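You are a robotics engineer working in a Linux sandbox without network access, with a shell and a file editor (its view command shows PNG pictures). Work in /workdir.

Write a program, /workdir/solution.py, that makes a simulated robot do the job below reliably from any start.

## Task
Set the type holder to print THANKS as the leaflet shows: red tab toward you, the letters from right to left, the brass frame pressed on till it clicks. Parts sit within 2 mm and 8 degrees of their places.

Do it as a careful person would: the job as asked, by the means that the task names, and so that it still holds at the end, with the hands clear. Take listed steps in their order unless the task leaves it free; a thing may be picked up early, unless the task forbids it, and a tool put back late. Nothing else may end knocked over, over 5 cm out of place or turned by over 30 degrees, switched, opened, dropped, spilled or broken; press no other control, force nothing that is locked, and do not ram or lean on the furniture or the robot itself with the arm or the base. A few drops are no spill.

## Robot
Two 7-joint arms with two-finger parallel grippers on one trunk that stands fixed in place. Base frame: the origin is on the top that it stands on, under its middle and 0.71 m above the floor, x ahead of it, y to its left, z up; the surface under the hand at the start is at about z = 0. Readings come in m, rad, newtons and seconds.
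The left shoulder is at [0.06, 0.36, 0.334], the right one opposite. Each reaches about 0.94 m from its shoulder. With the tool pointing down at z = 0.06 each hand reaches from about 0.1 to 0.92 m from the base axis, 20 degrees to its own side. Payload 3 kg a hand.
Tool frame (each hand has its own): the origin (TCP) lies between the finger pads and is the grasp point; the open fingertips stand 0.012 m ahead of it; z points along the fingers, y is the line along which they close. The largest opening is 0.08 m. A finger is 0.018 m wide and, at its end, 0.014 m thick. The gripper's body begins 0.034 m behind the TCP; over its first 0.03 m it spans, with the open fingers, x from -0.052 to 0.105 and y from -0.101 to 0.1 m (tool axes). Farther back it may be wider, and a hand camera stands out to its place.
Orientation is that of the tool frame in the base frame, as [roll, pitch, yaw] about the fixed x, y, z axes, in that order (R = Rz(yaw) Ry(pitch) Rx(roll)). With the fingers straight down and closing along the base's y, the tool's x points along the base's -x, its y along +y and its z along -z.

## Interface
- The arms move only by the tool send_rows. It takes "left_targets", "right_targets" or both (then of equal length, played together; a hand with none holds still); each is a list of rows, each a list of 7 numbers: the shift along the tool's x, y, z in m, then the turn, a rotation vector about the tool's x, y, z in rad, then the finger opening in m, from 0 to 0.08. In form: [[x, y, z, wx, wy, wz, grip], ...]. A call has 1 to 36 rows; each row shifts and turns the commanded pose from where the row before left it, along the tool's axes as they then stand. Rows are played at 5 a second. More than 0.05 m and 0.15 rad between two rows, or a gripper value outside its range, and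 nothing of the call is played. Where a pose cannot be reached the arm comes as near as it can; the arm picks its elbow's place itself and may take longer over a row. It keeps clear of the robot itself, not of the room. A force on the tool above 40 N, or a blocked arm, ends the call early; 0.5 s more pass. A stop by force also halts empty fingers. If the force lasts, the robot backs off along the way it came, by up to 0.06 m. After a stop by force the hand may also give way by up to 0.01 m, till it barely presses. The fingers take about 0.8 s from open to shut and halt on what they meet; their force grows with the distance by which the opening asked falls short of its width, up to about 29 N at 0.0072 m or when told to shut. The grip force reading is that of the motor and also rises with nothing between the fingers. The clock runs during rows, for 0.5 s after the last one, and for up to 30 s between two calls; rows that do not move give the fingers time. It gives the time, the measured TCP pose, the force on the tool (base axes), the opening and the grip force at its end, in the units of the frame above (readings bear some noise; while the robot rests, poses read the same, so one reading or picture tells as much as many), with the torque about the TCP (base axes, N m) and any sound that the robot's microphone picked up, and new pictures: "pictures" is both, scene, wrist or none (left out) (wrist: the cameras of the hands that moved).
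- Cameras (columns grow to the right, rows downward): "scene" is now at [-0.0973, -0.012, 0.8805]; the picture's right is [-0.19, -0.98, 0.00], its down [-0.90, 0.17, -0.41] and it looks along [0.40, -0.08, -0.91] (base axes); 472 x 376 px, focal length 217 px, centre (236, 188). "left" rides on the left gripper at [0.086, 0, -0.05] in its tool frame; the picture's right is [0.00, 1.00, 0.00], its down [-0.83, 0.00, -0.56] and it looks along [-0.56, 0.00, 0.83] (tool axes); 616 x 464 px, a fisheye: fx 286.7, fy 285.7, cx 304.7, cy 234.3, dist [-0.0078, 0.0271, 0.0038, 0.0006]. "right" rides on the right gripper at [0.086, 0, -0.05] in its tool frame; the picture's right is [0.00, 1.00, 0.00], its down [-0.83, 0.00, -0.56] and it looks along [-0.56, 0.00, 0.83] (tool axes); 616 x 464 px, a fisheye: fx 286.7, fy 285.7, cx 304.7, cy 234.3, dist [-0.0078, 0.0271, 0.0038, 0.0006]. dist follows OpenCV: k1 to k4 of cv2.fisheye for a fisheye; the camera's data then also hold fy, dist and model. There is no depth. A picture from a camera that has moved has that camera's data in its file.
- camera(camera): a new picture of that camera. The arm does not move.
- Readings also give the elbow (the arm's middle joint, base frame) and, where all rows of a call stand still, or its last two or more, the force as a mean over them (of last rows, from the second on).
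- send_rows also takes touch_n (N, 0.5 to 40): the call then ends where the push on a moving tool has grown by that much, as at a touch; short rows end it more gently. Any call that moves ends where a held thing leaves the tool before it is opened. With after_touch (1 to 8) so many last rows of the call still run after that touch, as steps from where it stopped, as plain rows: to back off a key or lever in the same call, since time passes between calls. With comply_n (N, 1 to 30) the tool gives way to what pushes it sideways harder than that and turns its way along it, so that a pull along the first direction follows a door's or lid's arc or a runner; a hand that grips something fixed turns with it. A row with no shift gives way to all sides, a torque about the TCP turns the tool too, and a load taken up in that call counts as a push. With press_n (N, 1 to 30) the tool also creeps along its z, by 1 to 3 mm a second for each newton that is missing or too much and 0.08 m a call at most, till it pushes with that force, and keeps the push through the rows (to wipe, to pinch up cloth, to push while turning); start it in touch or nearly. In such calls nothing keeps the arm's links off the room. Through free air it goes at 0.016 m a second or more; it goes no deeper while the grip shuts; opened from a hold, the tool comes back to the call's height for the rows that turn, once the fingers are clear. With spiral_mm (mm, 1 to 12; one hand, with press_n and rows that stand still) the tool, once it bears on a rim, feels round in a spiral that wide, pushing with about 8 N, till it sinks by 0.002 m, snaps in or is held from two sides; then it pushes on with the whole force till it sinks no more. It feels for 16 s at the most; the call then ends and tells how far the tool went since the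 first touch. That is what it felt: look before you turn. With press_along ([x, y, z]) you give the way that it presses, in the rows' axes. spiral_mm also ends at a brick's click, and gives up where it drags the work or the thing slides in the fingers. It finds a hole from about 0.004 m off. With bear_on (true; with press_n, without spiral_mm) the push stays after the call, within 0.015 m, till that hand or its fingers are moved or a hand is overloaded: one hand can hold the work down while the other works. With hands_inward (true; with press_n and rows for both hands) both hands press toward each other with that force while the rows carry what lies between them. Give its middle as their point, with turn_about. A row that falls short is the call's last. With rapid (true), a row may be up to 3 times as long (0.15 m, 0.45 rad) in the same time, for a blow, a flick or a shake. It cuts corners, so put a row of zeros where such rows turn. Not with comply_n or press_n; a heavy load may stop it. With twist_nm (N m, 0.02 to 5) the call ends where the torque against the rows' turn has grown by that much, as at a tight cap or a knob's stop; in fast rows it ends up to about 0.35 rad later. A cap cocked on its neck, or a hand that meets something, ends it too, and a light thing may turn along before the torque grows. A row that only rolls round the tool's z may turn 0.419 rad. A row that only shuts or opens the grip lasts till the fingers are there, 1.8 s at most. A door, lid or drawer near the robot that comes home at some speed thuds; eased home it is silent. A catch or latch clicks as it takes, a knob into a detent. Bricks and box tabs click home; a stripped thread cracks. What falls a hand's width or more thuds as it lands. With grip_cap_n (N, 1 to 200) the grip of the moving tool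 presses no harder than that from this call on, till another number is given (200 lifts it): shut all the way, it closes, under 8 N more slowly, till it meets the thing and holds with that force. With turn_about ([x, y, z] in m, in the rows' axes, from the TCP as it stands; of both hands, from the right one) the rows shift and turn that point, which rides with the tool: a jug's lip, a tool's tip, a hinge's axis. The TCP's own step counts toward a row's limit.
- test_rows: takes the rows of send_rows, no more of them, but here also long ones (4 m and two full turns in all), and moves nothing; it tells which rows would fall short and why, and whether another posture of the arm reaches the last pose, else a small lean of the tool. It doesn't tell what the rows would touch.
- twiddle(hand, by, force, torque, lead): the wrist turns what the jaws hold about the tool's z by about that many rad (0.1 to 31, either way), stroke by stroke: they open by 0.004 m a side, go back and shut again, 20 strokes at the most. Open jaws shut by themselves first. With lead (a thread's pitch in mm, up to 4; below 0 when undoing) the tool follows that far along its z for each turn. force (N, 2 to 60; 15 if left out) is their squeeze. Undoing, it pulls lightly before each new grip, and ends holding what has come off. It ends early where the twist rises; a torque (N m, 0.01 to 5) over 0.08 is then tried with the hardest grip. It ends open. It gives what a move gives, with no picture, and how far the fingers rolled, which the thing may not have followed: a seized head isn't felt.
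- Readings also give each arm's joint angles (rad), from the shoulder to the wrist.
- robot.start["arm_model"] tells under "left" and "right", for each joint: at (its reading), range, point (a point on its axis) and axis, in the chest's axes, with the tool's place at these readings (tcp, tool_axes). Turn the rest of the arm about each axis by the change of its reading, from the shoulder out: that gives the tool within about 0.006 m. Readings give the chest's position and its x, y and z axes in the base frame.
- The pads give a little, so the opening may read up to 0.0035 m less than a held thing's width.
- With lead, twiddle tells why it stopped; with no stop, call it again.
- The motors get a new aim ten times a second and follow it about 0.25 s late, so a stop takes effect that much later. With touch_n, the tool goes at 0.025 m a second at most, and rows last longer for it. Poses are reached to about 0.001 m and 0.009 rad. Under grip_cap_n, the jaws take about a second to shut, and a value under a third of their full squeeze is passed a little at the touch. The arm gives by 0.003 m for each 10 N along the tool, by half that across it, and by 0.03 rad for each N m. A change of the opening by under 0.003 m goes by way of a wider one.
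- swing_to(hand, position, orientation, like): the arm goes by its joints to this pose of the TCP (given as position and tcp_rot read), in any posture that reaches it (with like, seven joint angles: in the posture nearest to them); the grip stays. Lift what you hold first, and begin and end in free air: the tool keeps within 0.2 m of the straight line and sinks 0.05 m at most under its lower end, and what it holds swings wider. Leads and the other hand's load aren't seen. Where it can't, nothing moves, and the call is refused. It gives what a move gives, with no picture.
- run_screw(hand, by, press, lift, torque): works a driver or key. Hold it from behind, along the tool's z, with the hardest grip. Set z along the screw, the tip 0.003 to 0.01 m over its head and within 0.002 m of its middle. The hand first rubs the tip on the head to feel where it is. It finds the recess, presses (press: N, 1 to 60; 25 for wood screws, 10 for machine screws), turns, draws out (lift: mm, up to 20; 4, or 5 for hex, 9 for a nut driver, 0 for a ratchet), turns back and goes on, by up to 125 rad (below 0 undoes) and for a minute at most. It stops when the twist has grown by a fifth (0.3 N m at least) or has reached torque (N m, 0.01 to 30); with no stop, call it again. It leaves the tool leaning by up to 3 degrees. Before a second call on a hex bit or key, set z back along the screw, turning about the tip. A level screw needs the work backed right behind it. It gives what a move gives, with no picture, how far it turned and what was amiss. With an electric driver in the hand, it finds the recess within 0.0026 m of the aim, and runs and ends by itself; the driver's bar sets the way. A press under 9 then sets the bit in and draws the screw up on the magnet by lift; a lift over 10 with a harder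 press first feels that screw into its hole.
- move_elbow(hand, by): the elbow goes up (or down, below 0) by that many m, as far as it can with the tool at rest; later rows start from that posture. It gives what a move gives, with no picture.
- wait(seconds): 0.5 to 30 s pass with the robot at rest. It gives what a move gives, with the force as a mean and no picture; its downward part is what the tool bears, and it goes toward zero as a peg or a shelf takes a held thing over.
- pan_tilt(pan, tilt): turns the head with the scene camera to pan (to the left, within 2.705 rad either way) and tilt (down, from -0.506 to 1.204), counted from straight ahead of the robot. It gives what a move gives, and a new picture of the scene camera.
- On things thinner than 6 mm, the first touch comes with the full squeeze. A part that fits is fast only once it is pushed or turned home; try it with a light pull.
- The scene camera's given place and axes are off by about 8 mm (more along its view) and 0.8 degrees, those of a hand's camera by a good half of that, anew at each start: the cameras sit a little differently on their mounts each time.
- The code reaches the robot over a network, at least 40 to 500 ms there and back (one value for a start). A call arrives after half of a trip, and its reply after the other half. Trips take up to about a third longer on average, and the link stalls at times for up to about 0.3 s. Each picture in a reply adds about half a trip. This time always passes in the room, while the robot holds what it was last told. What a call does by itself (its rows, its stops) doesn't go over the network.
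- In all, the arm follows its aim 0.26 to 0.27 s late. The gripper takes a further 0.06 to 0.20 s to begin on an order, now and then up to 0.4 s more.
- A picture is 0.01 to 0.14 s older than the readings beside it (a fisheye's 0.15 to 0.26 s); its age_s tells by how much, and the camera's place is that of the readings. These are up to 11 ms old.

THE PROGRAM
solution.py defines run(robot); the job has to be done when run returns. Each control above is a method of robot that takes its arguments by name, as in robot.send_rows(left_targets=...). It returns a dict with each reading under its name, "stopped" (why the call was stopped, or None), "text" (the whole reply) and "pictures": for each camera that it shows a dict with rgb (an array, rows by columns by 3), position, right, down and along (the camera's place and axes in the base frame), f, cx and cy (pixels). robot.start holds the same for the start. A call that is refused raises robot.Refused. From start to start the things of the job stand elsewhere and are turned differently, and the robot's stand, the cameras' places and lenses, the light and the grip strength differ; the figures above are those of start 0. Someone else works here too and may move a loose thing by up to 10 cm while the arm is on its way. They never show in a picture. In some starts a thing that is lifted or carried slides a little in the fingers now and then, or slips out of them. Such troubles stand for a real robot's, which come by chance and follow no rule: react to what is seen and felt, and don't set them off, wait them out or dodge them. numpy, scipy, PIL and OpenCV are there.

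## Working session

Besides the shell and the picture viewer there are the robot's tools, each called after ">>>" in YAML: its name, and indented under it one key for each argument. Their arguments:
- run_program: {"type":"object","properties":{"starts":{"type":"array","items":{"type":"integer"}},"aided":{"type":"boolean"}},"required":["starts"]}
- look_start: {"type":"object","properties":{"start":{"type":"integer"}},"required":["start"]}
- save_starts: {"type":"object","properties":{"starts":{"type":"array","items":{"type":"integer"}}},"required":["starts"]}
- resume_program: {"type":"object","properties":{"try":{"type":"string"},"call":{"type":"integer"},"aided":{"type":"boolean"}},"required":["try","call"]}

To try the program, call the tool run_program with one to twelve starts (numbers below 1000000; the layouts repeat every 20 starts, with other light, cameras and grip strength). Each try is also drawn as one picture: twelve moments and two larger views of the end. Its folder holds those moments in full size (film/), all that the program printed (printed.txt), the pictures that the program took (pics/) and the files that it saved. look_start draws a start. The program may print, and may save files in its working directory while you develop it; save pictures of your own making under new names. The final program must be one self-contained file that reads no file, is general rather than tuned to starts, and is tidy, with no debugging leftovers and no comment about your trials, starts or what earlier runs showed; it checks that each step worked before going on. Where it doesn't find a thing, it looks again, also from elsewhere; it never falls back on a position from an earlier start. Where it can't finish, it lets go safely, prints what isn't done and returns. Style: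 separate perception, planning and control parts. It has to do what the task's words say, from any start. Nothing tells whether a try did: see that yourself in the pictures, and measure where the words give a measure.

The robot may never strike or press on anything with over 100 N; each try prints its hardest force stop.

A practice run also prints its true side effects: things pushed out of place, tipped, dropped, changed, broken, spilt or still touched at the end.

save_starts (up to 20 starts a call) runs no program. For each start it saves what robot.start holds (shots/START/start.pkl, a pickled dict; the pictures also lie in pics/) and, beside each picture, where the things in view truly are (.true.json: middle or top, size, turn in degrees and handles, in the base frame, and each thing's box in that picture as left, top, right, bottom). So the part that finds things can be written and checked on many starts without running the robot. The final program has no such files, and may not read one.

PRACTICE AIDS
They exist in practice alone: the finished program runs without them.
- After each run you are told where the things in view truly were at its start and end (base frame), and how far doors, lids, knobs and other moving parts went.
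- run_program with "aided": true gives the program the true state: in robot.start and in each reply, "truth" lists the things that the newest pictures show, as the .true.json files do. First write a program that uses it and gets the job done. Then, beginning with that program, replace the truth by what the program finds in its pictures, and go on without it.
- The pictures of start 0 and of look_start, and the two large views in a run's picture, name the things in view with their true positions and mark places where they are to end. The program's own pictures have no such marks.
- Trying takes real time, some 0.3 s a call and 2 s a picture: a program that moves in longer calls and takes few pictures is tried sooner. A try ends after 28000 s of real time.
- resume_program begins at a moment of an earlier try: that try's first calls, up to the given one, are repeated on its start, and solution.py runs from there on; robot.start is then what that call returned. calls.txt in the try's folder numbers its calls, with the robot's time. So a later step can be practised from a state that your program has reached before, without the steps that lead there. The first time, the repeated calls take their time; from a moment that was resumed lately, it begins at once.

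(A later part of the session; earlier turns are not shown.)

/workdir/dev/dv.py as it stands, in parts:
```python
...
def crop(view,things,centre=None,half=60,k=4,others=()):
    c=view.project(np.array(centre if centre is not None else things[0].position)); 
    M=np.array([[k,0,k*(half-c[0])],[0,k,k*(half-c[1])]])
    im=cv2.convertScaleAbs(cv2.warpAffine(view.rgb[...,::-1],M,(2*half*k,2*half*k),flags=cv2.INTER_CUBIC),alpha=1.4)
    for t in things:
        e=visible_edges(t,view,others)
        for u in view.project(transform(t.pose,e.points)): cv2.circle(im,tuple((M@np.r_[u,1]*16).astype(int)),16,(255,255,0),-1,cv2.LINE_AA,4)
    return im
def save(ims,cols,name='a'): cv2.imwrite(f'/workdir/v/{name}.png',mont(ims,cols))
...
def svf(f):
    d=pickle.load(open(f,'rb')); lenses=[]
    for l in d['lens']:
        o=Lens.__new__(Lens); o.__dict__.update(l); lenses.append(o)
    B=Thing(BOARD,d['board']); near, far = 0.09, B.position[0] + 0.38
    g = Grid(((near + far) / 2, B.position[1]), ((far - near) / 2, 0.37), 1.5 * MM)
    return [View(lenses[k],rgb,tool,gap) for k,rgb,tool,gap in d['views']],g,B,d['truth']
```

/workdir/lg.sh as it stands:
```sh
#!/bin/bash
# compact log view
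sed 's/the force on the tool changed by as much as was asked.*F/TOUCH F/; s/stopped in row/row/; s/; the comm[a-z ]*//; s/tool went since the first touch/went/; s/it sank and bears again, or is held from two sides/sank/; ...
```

```bash
cd /workdir; for s in 0 1 2 3 4 5 6 7 8 17; do echo "== $s"; ./lg.sh 050_start$s 135 | awk '/PLAN frame/{f=1} f' | grep -E "SCENE|PLAN|TROUBLE|DROPPED|FAILED|pressed" | sed 's/filled {0,1,2,3,4,5}/all/; s/ [EL]@.*//'; done
```

```text
== 0
[320 581s] PLAN frame None tilt0 left c3.8 w54/59 y-86p0>y-87p0 SEAT
[333 596s] DROPPED 0.7 [-22.9,-1.4,41.9]
[333 596s] TROUBLE the frame is not held as it should be
[363 651s] SCENE all holder [230.5,-51.7,34.0] -86.5 frame [200.9,-53.5,41.9] t46
[367 670s] PLAN frame None tilt46 left c2.7 w22/22 y-86p0>y-86p-0 lean180 rest0 at [136.1,-57.6] later 1.2
[374 683s] TROUBLE the frame is not where it was
[374 683s]   v42 again frame FAILED truth brass fr [-48.9,-3.6,-19.5] tilt 90
[403 742s] SCENE all holder [230.8,-51.6,34.0] -86.6 frame [177.4,-55.1,39.7] t89
[403 742s] TROUBLE there is no way to take the frame
[429 798s] SCENE all holder [230.9,-51.4,34.0] -86.6 frame [177.5,-55.1,39.9] t89
[429 798s] TROUBLE there is no way to take the frame
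[455 860s] SCENE all holder [230.8,-51.5,34.0] -86.5 frame [191.7,-54.1,38.4] t91
[455 860s] TROUBLE there is no way to take the frame
== 1
[328 587s] PLAN frame None tilt0 right c3.1 w54/59 y87p10>y87p10 SEAT
[340 601s] DROPPED 0.65 [-26.2,1.5,42.3]
[340 601s] TROUBLE the frame is not held as it should be
[370 653s] SCENE all holder [237.4,-62.7,34.0] -92.8 frame [205.1,-61.5,42.2] t47
[374 672s] PLAN frame None tilt47 left c1.8 w22/22 y-91p0>y-91p-0 lean26 rest0 at [150.1,-60.7] later 1.3
[390 700s] PLAN frame None tilt0 left c1.3 w54/66 y-91p0>y-93p0 SEAT
[401 713s] DROPPED 0.6 [-31.1,1.4,42.4]
[401 713s] TROUBLE the frame is not held as it should be
[431 764s] SCENE all holder [237.7,-62.5,34.0] -92.8 frame [201.7,-61.2,42.0] t46
[435 799s] PLAN frame None tilt46 left c2.7 w22/22 y-92p-0>y-92p0 lean22 rest0 at [141.8,-58.6] later 1.1
[450 827s] PLAN frame None tilt0 left c1.1 w54/66 y-93p0>y-93p0 SEAT
[463 841s] DROPPED 0.96 [-2.7,0.1,42.4]
[463 841s] TROUBLE the frame is not held as it should be
[493 895s] SCENE all holder [234.8,-60.1,34.0] -92.8 frame [237.9,-62.7,36.7] t1
== 2
[331 731s] PLAN frame None tilt0 right c1.9 w54/66 y90p-0>y90p-0 SEAT
[345 752s] DROPPED 1.03 [0,0,37.7]
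[345 752s] TROUBLE the frame is not held as it should be
[376 819s] SCENE all holder [249.1,61.6,34.0] -92.0 frame [250.3,59.5,38.1] t1
[380 846s] PLAN frame None tilt1 right c1.5 w54/66 y90p-0>y88p0 SEAT
[393 867s] DROPPED 0.25 [59.4,0.8,42.0]
[393 867s] TROUBLE the frame is not held as it should be
[423 931s] SCENE all holder [250.2,59.7,34.0] -90.0 frame [308.6,61.3,39.1] t32
[423 931s] TROUBLE there is no way to take the frame
[449 998s] SCENE all holder [250.1,59.7,34.0] -90.1 frame [308.6,61.5,39.4] t32
[449 998s] TROUBLE there is no way to take the frame
[475 1064s] SCENE all holder [250.2,59.8,34.0] -90.0 frame [308.7,61.4,39.0] t32
[475 1064s] TROUBLE there is no way to take the frame
== 3
[374 858s] PLAN frame None tilt0 left c0.9 w54/66 y-179p0>y-90p0 SEAT
[387 881s] DROPPED 0.9 [-7.5,0.1,42.3]
[387 881s] TROUBLE the frame is not held as it should be
[418 946s] SCENE all holder [260.3,-93.1,34.0] -90.3 frame [249.8,-92.7,46.1] t33
[422 964s] PLAN frame None tilt33 left c2.7 w54/66 y-90p0>y-90p0 SEAT
[435 984s] DROPPED 0.18 [-61.1,-1.9,44.6]
[435 984s] TROUBLE the frame is not held as it should be
[466 1052s] SCENE all holder [260.3,-93.0,34.0] -90.3 frame [199.0,-96.0,26.5] t0
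[466 1052s] TROUBLE there is no way to take the frame
[492 1121s] SCENE all holder [260.6,-93.0,34.0] -90.3 frame [199.2,-96.0,26.6] t0
[492 1121s] TROUBLE there is no way to take the frame
[518 1186s] SCENE all holder [260.4,-93.0,34.0] -90.3 frame [199.1,-96.1,26.5] t0
[518 1186s] TROUBLE there is no way to take the frame
== 4
[246 444s] PLAN frame None tilt0 left c1.0 w54/66 y-105p-0>y-91p0 SEAT
[259 460s] DROPPED 0.28 [-53.4,3.1,43.4]
[259 460s] TROUBLE the frame is not held as it should be
[289 514s] SCENE all holder [252.7,-46.0,34.0] -91.1 frame [199.6,-43.8,30.0] t8
[289 514s] TROUBLE there is no way to take the frame
[315 575s] SCENE all holder [252.5,-46.0,34.0] -91.0 frame [199.4,-43.7,29.8] t8
[315 575s] TROUBLE there is no way to take the frame
[341 637s] SCENE filled set() holder [252.7,-46.1,34.0] 88.8 frame [199.4,-43.8,29.9] t8
[341 637s] TROUBLE there is no way to take the holder
== 5
[409 868s] PLAN frame None tilt0 right c0.9 w54/66 y90p-0>y90p-0 SEAT
[421 888s] DROPPED 1.13 [0,0,21.2]
[421 888s] TROUBLE the frame is not held as it should be
[452 956s] TROUBLE the holder is not to be seen
[478 1017s] SCENE all holder [308.9,162.7,34.0] -90.1 frame [311.8,164.4,37.9] t1
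== 6
[248 458s] PLAN frame None tilt0 right c2.0 w54/66 y90p-0>y90p-0 SEAT
[262 476s] DROPPED 1.06 [0,0,32.3]
[262 476s] TROUBLE the frame is not held as it should be
[292 534s] TROUBLE the holder is not to be seen
[318 590s] SCENE all holder [246.7,12.7,34.0] -90.1 frame [249.8,10.5,36.8] t1
== 7
[296 615s] PLAN frame None tilt0 right c2.0 w54/66 y90p0>y90p-0 SEAT
[309 633s] DROPPED 0.83 [-13.0,0.1,42.3]
[309 633s] TROUBLE the frame is not held as it should be
[339 695s] SCENE all holder [249.4,59.5,34.0] -90.3 frame [237.6,59.3,45.8] t33
[343 719s] PLAN frame None tilt33 right c2.8 w54/59 y90p-0>y90p0 SEAT
[355 737s] DROPPED 0.78 [-16.7,0.1,42.3]
[355 737s] TROUBLE the frame is not held as it should be
[386 797s] SCENE all holder [249.3,59.6,34.0] -90.3 frame [215.5,56.8,41.4] t46
[390 816s] PLAN frame None tilt46 right c1.3 w22/22 y100p-0>y100p-0 lean180 rest0 at [156.4,46.6] later 1.0
[401 832s] PLAN frame None tilt0 right c1.0 w54/66 y114p-0>y90p0 SEAT
[414 851s] DROPPED 0.98 [-1.3,0,41.2]
[414 851s] TROUBLE the frame is not held as it should be
[445 913s] TROUBLE the holder is not to be seen
[471 974s] SCENE all holder [247.4,54.2,34.0] -88.6 frame [249.7,59.5,38.4] t1
[471 974s] TROUBLE there is no way to take the frame
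[497 1036s] TROUBLE the holder is not to be seen
== 8
[333 576s] PLAN frame None tilt0 right c2.0 w54/66 y89p-0>y89p-0 SEAT
[345 589s] DROPPED 0.45 [-40.9,0.6,42.5]
[345 589s] TROUBLE the frame is not held as it should be
[375 641s] SCENE all holder [295.4,5.4,34.0] -90.8 frame [255.7,6.1,36.7] t25
[379 661s] PLAN frame None tilt25 right c0.0 w22/22 y89p-0>y89p0 lean180 rest0 at [205.7,6.8] later 0.9
[390 674s] PLAN frame None tilt0 right c0.9 w54/66 y89p-0>y89p0 SEAT
[403 688s] DROPPED 0.99 [-0.9,0,42.2]
[403 688s] TROUBLE the frame is not held as it should be
[433 739s] SCENE all holder [292.8,0.6,34.0] -90.4 frame [295.4,5.6,38.0] t1
[433 739s] TROUBLE there is no way to take the frame
[459 811s] SCENE all holder [291.6,3.1,34.0] -90.4 frame [295.4,5.8,38.4] t1
[459 811s] TROUBLE there is no way to take the frame
[485 880s] TROUBLE the holder is not to be seen
== 17
[261 449s] PLAN frame None tilt12 right c1.9 w54/66 y86p-2>y90p-5 SEAT
[274 466s] DROPPED 0.3 [-52.5,0.8,41.6]
[274 466s] TROUBLE the frame is not held as it should be
[304 522s] SCENE all holder [250.0,58.1,34.0] -90.0 frame [196.1,55.4,30.6] t8
[304 522s] TROUBLE there is no way to take the frame
[330 587s] SCENE all holder [250.0,58.1,34.0] -90.1 frame [196.1,55.4,30.2] t9
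[330 587s] TROUBLE there is no way to take the frame
[356 651s] SCENE all holder [250.1,58.1,34.0] -90.1 frame [196.2,55.3,30.6] t8
[356 651s] TROUBLE there is no way to take the frame
```

```bash
cd /workdir/dev; export OMP_NUM_THREADS=1; cat ../src/e_search.py; ls ../runs/050_start{0,2,3,4,8}/sv*.pkl; cat > t46.py <<'EOF'
from rp import *
ims=[]
for s,f,c in ((0,'sv4.pkl',(.19,-.054,.04)),(2,'sv4.pkl',(.3,.06,.04)),(3,'sv5.pkl',(.22,-.095,.03)),(4,'sv2.pkl',(.22,-.045,.03)),(8,'sv4.pkl',(.295,.006,.035))):
    V,g,B,tr=svf(f'/workdir/runs/050_start{s}/{f}')
    ims+=[crop(V[i],[],c,half=100,k=2) for i in (2,4,6)]
save([cv2.resize(i,(340,340)) for i in ims],3)
EOF
python t46.py
```

```text
# =============================================================================
# Perception: searching for things
# =============================================================================
# Level regions (x, y in mm) of each large thing: the cue that they should show, its weight,
# the outer box and the inner box that is left out.
COLOUR_PATTERNS = {
    "holder": [(DARK, 1.0, (156, 44), (140, 24)), (DARK, -0.6, (190, 78), (170, 58)),
               (RED, 0.7, (28, (-35, -25)), None)],
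    "frame": [(BRASS, 1.0, (164, 52), (140, 23)), (BRASS, -0.5, (130, 14), None),
              (BRASS, -1.0, (196, 84), (176, 64))],
    "board": [(WOOD, 1.0, (256, 286), (200, 230)), (WOOD, -1.0, (300, 330), (266, 296))],
}


def match_colours(shape, cues, grid, height, count=1):
    """The level poses at which the cues look most like the shape."""
    reach = np.linalg.norm(shape.corners[:, :2], axis=1).max() + 30 * MM
    cells = Grid((0, 0), reach, grid.cell).cells()

    def inside(points, sizes):
        solid = box(*sizes, 1)
        return ((points >= solid[0]) & (points <= solid[1])).all(-1)

    best, best_yaw = np.full(grid.shape, -np.inf), np.zeros(grid.shape)
    for yaw in np.arange(0, 360 if shape is HOLDER else 180, 4) * DEG:
        points, kernels = transform(turn(z=-yaw), cells), {}
        for cue, weight, outer, inner in COLOUR_PATTERNS[shape.name]:
            region = inside(points, outer) & ~(inside(points, inner) if inner else np.False_)
            kernels[cue] = kernels.get(cue, 0) + weight * region / region.sum()
        score = sum(cv2.filter2D(cues[..., cue], -1, kernel, borderType=cv2.BORDER_CONSTANT)
                    for cue, kernel in kernels.items())
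        best_yaw, best = np.where(score > best, yaw, best_yaw), np.maximum(score, best)
    peaks = np.argwhere((best == ndimage.maximum_filter(best, int(0.08 / grid.cell))) & (best > 0.3))
    peaks = sorted(map(tuple, peaks), key=lambda peak: -best[peak])[:count]
    return [pose(grid.place(peak, height)) @ turn(z=best_yaw[peak]) for peak in peaks]


def edge_field(image):
    """Each cell's edge as a complex number: strength up to 1, and twice its direction."""
    image = cv2.GaussianBlur(image, (0, 0), 0.7)
    change = (cv2.Sobel(image, -1, 1, 0) * 1j + cv2.Sobel(image, -1, 0, 1)) / 8
    squared = (change ** 2).sum(2) / (np.linalg.norm(image, axis=2) + 40) ** 2
    return -squared / (np.abs(squared) + EDGE_CONTRAST ** 2)


class Patch:
    """What a view shows round a point, laid on the level plane through that point."""

    def __init__(self, view, centre, radius, span, cell):
        self.eye, self.centre = view.eye, centre
        self.lean = (centre - self.eye)[:2] / (self.eye[2] - centre[2])
        self.steps = int(np.ceil(span / cell))
        self.grid = Grid(centre, radius * (1 + np.abs(self.lean)) + span + 4 * cell, cell)
        pixels = view.pixels_of(self.grid, centre[2])
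        shown, cues = sample(view.shown, pixels), sample(view.cues, pixels)
        edges = edge_field(sample(view.rgb, pixels, cv2.INTER_CUBIC))
        layers = np.stack([edges, cues[..., WOOD] + cues[..., BRASS] - 1, cues[..., RED]]) * shown
        self.windows = sliding_window_view(layers.astype(np.complex64),
                                           (2 * self.steps + 1,) * 2, axis=(1, 2))

    def lay(self, points):
        rays = points - self.eye
        return (self.eye + rays * (self.centre[2] - self.eye[2]) / rays[:, 2:])[:, :2]

    def gather(self, layer, points, weights):
        index = np.clip(self.grid.index(self.lay(points)) - self.steps,
                        0, np.array(self.windows.shape[1:3]) - 1)
        windows = self.windows[layer, index[:, 0], index[:, 1]]
        return np.tensordot(weights.astype(np.complex64), windows, 1).real

    def scores(self, thing):
        """How well the thing meets the patch, for each level shift."""
        edges = thing.shape.edges
        points = transform(thing.pose, edges.points)
        seen = ~thing.hides(points, self.eye)
        points, along = points[seen], edges.along[seen] @ thing.pose[:3, :3].T
        run = (self.lay(points + MM * along) - self.lay(points)) @ (1, 1j)
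        score = self.gather(0, points, np.conj(run ** 2) / (np.abs(run) + 1e-9)) / np.abs(run).sum()
        if thing.shape is BLOCK:
            for layer, weight, spots in ((1, 0.6, WOOD_SPOTS), (2, 0.5, LETTER_SPOTS)):
                points = transform(thing.pose, spots)
                points = points[~thing.hides(points, self.eye)]
                score += self.gather(layer, points, np.full(len(points), weight / len(spots)))
        return score


def sweep(shape, turns, centre, views, span, lifts=(0,), cell=1.25 * MM):
    """The best place near centre for each of the turns: (score, thing), best first."""
    radius = np.linalg.norm(shape.corners, axis=1).max()
    slack = np.abs(lifts).max()
    patches = [Patch(view, centre, radius, span + slack, cell) for view in views]
    steps = int(span / cell)
    starts = [[np.clip(np.round(lift * patch.lean / cell).astype(int) + patch.steps - steps,
                       0, 2 * (patch.steps - steps)) for patch in patches] for lift in lifts]
    results = []
    for turned in turns:
        thing = Thing(shape, placed(turned, centre))
        maps = [patch.scores(thing) for patch in patches]
        total = np.array([sum(scores[i:i + 2 * steps + 1, j:j + 2 * steps + 1]
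                              for scores, (i, j) in zip(maps, row)) for row in starts])
        total[np.add(lifts, thing.bottom) < -3 * MM] = -np.inf
        level, i, j = np.unravel_index(total.argmax(), total.shape)
        step = shift((i - steps) * cell, (j - steps) * cell, lifts[level])
        results.append((total[level, i, j] / len(views), thing.at(step @ thing.pose)))
    return sorted(results, key=lambda result: -result[0])


def snap(thing, views, span=12 * MM, yaws=(0,), lifts=(0,)):
    """The thing at the place nearby where its edges are met best."""
    turns = [turn(z=yaw * DEG) @ thing.pose for yaw in yaws]
    return thing.at(sweep(thing.shape, turns, thing.position, views, span, lifts)[0][1].pose)


def showing(thing, views, share=0.6):
    points = transform(thing.pose, thing.shape.edges.points)
    return [view for view in views if view.sees(points).mean() > share]


def calibrate(lens, holder, views):
    """Correct the camera's mount from views of the holder; whether they all agree afterwards."""
    usable = showing(holder, views, 0.4)
    holder = snap(holder, usable, yaws=range(-4, 5, 2))
    guesses = [snap(holder, [view], 36 * MM, (-1.5, 0, 1.5)) for view in usable]
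    anchor, prior = holder.pose, LOOSE
    for stage, reach in enumerate((3, 4, 3, 2, 2, 2, 2)):
        matches = [Matches(guess, view, reach) for guess, view in zip(guesses, usable)]
        holder = holder.at(solve(holder.pose, matches, reach / 4 if stage else 10, anchor, prior, lens))
        guesses = [holder] * len(usable)
        if stage == 3 and tilt_of(holder.pose) < 1.5 * DEG:
            # A level holder stands on the table or on the board, which tells its height exactly.
            floor = BOARD_HEIGHT * (holder.position[2] > HOLDER_HEIGHT + BOARD_HEIGHT / 2)
            anchor = placed(holder.pose, [*holder.position[:2], floor + HOLDER_HEIGHT])
            prior = spread(10, 0.05, 20, 20)
    scores = [agreement(holder, [view]) for view in usable]
    lens.calibrated = len(usable) >= 5 and min(scores) > 0.6 * max(scores) and max(scores) > 0.5
    if not lens.calibrated:
        lens.mount = lens.given_mount
    for view in views:
        view.update()
    return lens.calibrated


def colour_guesses(shape, views, grid, count=1):
    """Poses in which the shape, lying as usual, would best explain the colours on the grid."""
    height = USUAL_HEIGHT[shape]
    return match_colours(shape, mean_cues(views, grid, height), grid, height, count)


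def leaning_guesses(brassy_points, views):
    """Poses for a frame that has fallen anyhow: along the points, and rolled about that line."""
    if len(brassy_points) < 200:
        return []
    points = brassy_points[np.linalg.norm(brassy_points - np.median(brassy_points, 0), axis=1) < 0.11]
    along = np.linalg.svd(points - points.mean(0), full_matrices=False)[2][0]
    across = unit(np.cross(UP, along))
    lengthwise = pose(points.mean(0), np.c_[along, across, np.cross(along, across)])
    turns = [lengthwise @ turn(0, pitch * DEG, yaw * DEG) @ turn(x=roll * DEG)
             for pitch, yaw in itertools.product((-2.5, 0, 2.5), repeat=2) for roll in range(0, 360, 10)]
    usable = showing(Thing(FRAME, lengthwise), views, 0.3)
    found = sweep(FRAME, turns, points.mean(0), usable, 18 * MM, np.arange(-16, 17, 2) * MM, 2 * MM)
    return [thing.pose for _, thing in found[:4]]


def find_large(shape, guesses, views, others=()):
    """(score, thing) for the holder, the frame or the board near one of the guesses."""
    found = [(0, None)]
    for guess in guesses:
        usable = showing(Thing(shape, guess), views, 0.3)
        level = pose([*guess[:2, 3], USUAL_HEIGHT[shape]]) @ turn(z=yaw_of(guess))
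        lies = [(1.0, level, RESTING, (0,)), (0.9, guess, LOOSE, np.arange(-15, 16, 3) * MM)]
        for likelihood, start, prior, lifts in lies[:1 + (shape is not BOARD)] if usable else ():
            near = snap(Thing(shape, start), usable, 8 * MM, range(-4, 5, 2), lifts)
            fitted = fit(near, usable, prior, others, (5, 5, 4, 3, 2, 2))
            floats = fitted.bottom > BOARD_HEIGHT + 3 * MM and shape is HOLDER
            found.append((likelihood * agreement(fitted, usable, others) * (not floats), fitted))
    return max(found, key=lambda pair: pair[0])


../runs/050_start0/sv.pkl
../runs/050_start0/sv2.pkl
../runs/050_start0/sv3.pkl
../runs/050_start0/sv4.pkl
../runs/050_start0/sv5.pkl
../runs/050_start0/sv6.pkl
../runs/050_start2/sv.pkl
../runs/050_start2/sv2.pkl
../runs/050_start2/sv3.pkl
../runs/050_start2/sv4.pkl
../runs/050_start2/sv5.pkl
../runs/050_start2/sv6.pkl
../runs/050_start3/sv.pkl
../runs/050_start3/sv2.pkl
../runs/050_start3/sv3.pkl
../runs/050_start3/sv4.pkl
../runs/050_start3/sv5.pkl
../runs/050_start3/sv6.pkl
../runs/050_start3/sv7.pkl
../runs/050_start4/sv.pkl
../runs/050_start4/sv2.pkl
../runs/050_start4/sv3.pkl
../runs/050_start4/sv4.pkl
../runs/050_start8/sv.pkl
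../runs/050_start8/sv2.pkl
../runs/050_start8/sv3.pkl
../runs/050_start8/sv4.pkl
../runs/050_start8/sv5.pkl
../runs/050_start8/sv6.pkl
```

View /workdir/v/a.png

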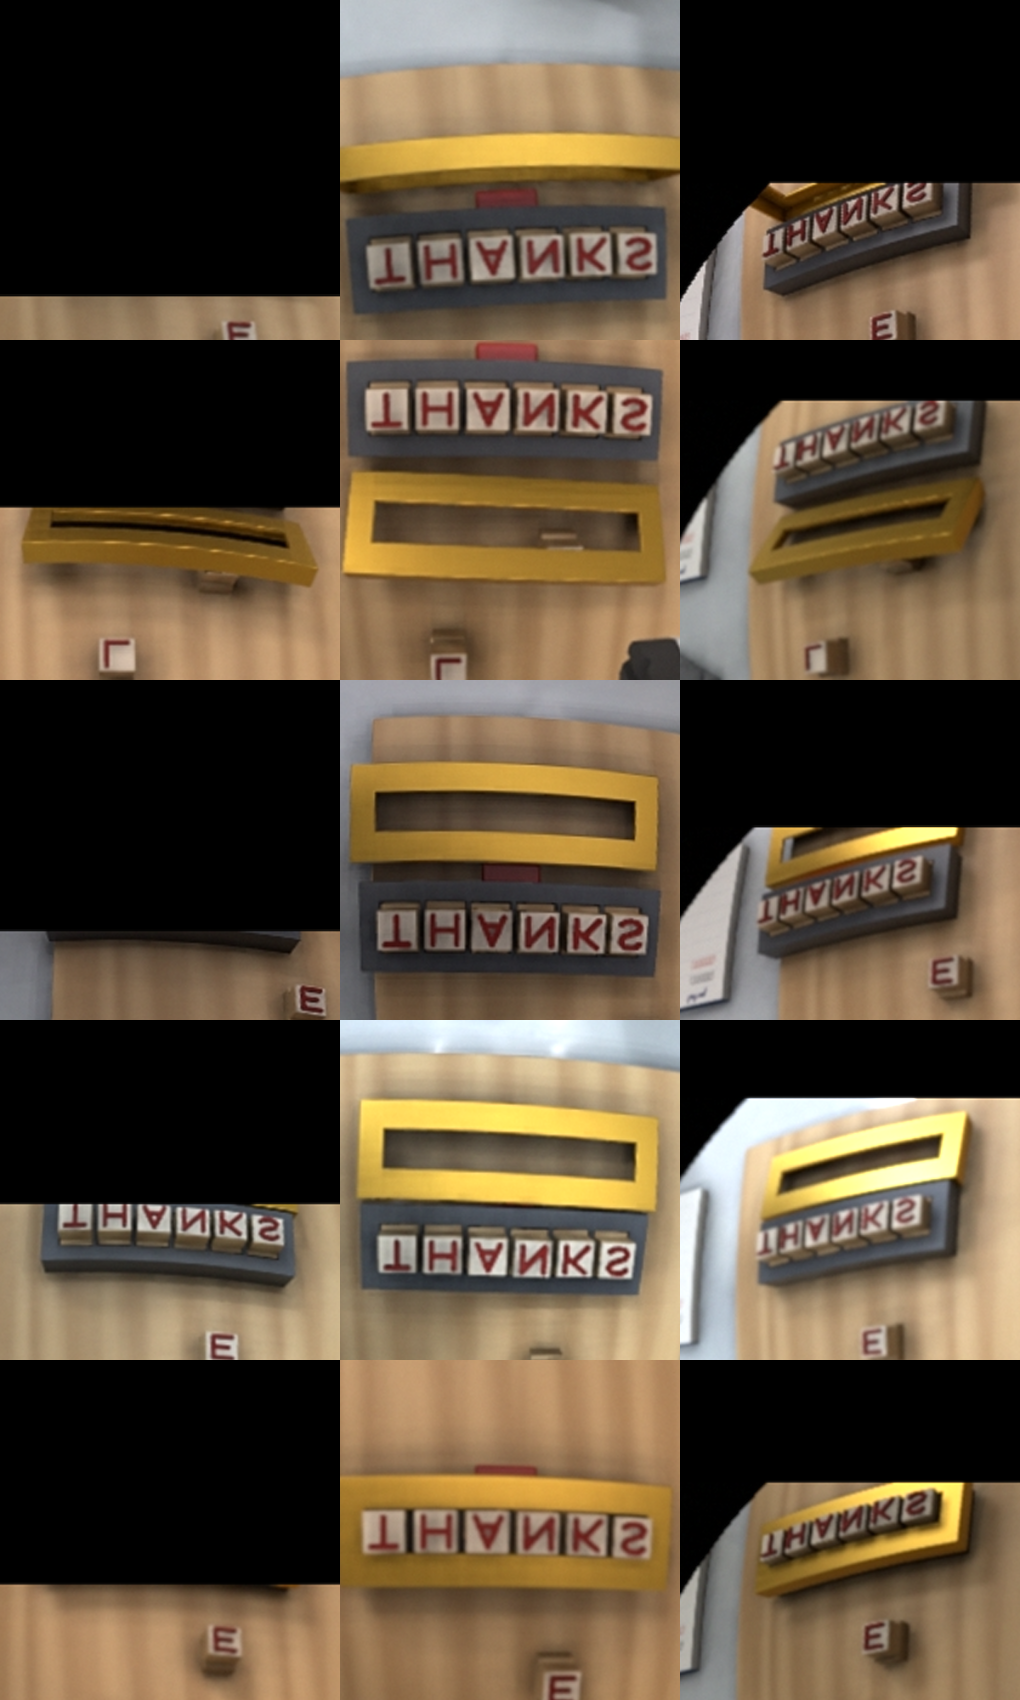

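```bash
cd /workdir; sed -n 140,194p src/b_models.py; cat src/hh_tracking.py; python - <<'EOF'
import re,glob,numpy as np
a,b=[],[]
for f in glob.glob('/workdir/runs/0[45]*/log.txt'):
    for l in open(f):
        m=re.search(r'grip gap (5\d\.\d) of 54.0/\d+ F [\d.]+ \[(.*?)\] at \[(.*?)\]',l)
        if m:
            F=eval(m[2]); p=eval(m[3])
            if p[2]>60: a.append(F)
print(len(a),np.mean(a,0),np.std(a,0))
EOF
```

```text
BLOCK, HOLDER, FRAME, BOARD = make_block(), make_holder(), make_frame(), make_board()
LETTER_EDGES = {letter: letter_edges(letter) for letter in STROKES}
WOOD_SPOTS = np.vstack([surface_points(solid, 20 * MM) for solid in
                        (box(20, 14, (-8, -4)), box(10, 26, (-8, -4)), box(10, 14, (-12, -12)),
                         box(20, 10, (3, 8)), box(10, 20, (4, 9)))])
LETTER_SPOTS = surface_points(box(10, 12, (16, 16)), 4 * MM)
FRAME_SEAT = shift(z=2.5 * MM)
USUAL_HEIGHT = {BOARD: BOARD_HEIGHT, HOLDER: BOARD_HEIGHT + HOLDER_HEIGHT, FRAME: BOARD_HEIGHT + 14.5 * MM}


@dataclass(eq=False)
class Thing:
    shape: Shape
    pose: np.ndarray
    letter: str = None

    @property
    def position(self):
        return self.pose[:3, 3]

    @property
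    def bottom(self):
        return transform(self.pose, self.shape.corners)[:, 2].min()

    @property
    def skin(self):
        return transform(self.pose, self.shape.skin)

    def at(self, new_pose):
        return Thing(self.shape, new_pose, self.letter)

    def gap_to(self, points):
        return gap_to(self.shape.solids, transform(inverse(self.pose), points))

    def hides(self, points, eye):
        inward = inverse(self.pose)
        shrunk = self.shape.solids + np.array([[0.1 * MM], [-0.1 * MM]])
        return hidden_by(shrunk, transform(inward, points), transform(inward, eye))


def finger_solids(gap):
    half = gap / MM / 2
    one = np.array([box(18, (half, half + 14.3), (-4, 12.5)),
                    box(19, (half + 2, half + 17.5), (-8, -4)),
                    box(19, (half + 3, half + 21), (-12, -8)),
                    box(21, (half + 9, half + 27), (-34, -12))])
    return np.vstack([one, np.sort(one * (1, -1, 1), axis=1)])


HAND_SOLIDS = np.array([box(42, 202, (-44, -34)), box(64, 202, (-100, -44)),
                        box((-52, -30), 44, (-75, -42)), box((30, 97), 50, (-70, -40)),
                        box((97, 107), 50, (-70, -48))])
WRIST_SOLIDS = np.array([box(110, 110, (-150, -100)), box(190, 190, (-300, -150))])


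# =============================================================================
# Perception: following a known thing in a single close view
# =============================================================================
NEARLY_RESTING = spread(4, 0.25, 2, 6)
LEAST_SCORE = {BLOCK: 0.35, HOLDER: 0.55, FRAME: 0.45}


def score_of(thing, view, others):
    return (block_score if thing.shape is BLOCK else agreement)(thing, [view], others)


def find_again(thing, view, others, span=5 * MM, yaws=(0,)):
    """The thing as the view shows it near where it should be; Trouble if it is not there."""
    prior = RESTING if tilt_of(thing.pose) < DEG else NEARLY_RESTING
    guesses = [thing, snap(thing, [view], span, yaws)]
    found = [fit(guess, [view], prior, others, (5, 4, 3, 2, 2)) for guess in guesses]
    scores = [score_of(each, view, others) for each in found]
    if max(scores) < LEAST_SCORE[thing.shape]:
        raise Trouble(f"the {thing.shape.name} is not where it was")
    return found[int(scores[1] > scores[0] + 0.05)]


def reread(thing, view, others):
    """A block with its letter as a close view shows it, if that leaves no doubt."""
    if thing.shape is not BLOCK:
        return thing
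    block, sureness = read_letter(thing, [view], others)
    return block if block.letter and (sureness or 0) > 0.86 else thing


def find_held(held, view):
    """How a thing lies between the fingers, in the tool's frame; it may have slid down or turned."""
    level_axes = turn(z=yaw_of(view.tool @ FINGERS_DOWN))[:3, :3]
    play = np.r_[np.array([0.5, 0.4, 2.5]) * MM, np.array([0.3, 5, 0.3]) * DEG]
    prior = block_diag(level_axes.T, level_axes.T) / play[:, None]
    found = []
    for drop, angle in itertools.product((0, 3, 6), (0, -8, 8)):
        guess = held.at(raised(view.tool @ turn(y=angle * DEG) @ held.pose, -drop * MM))
        guess = fit(guess, [view], prior, reaches=(6, 4, 3, 2))
        found.append((agreement(guess, [view]) - 0.004 * drop - 0.002 * abs(angle), guess))
    score, best = max(found, key=lambda pair: pair[0])
    if score < 0.3:
        raise Trouble(f"the {held.shape.name} is not seen between the fingers")
    return best.at(inverse(view.tool) @ best.pose)


104 [-0.06634615 -0.01538462 -1.80288462] [0.49857693 0.50796904 0.46790382]
```

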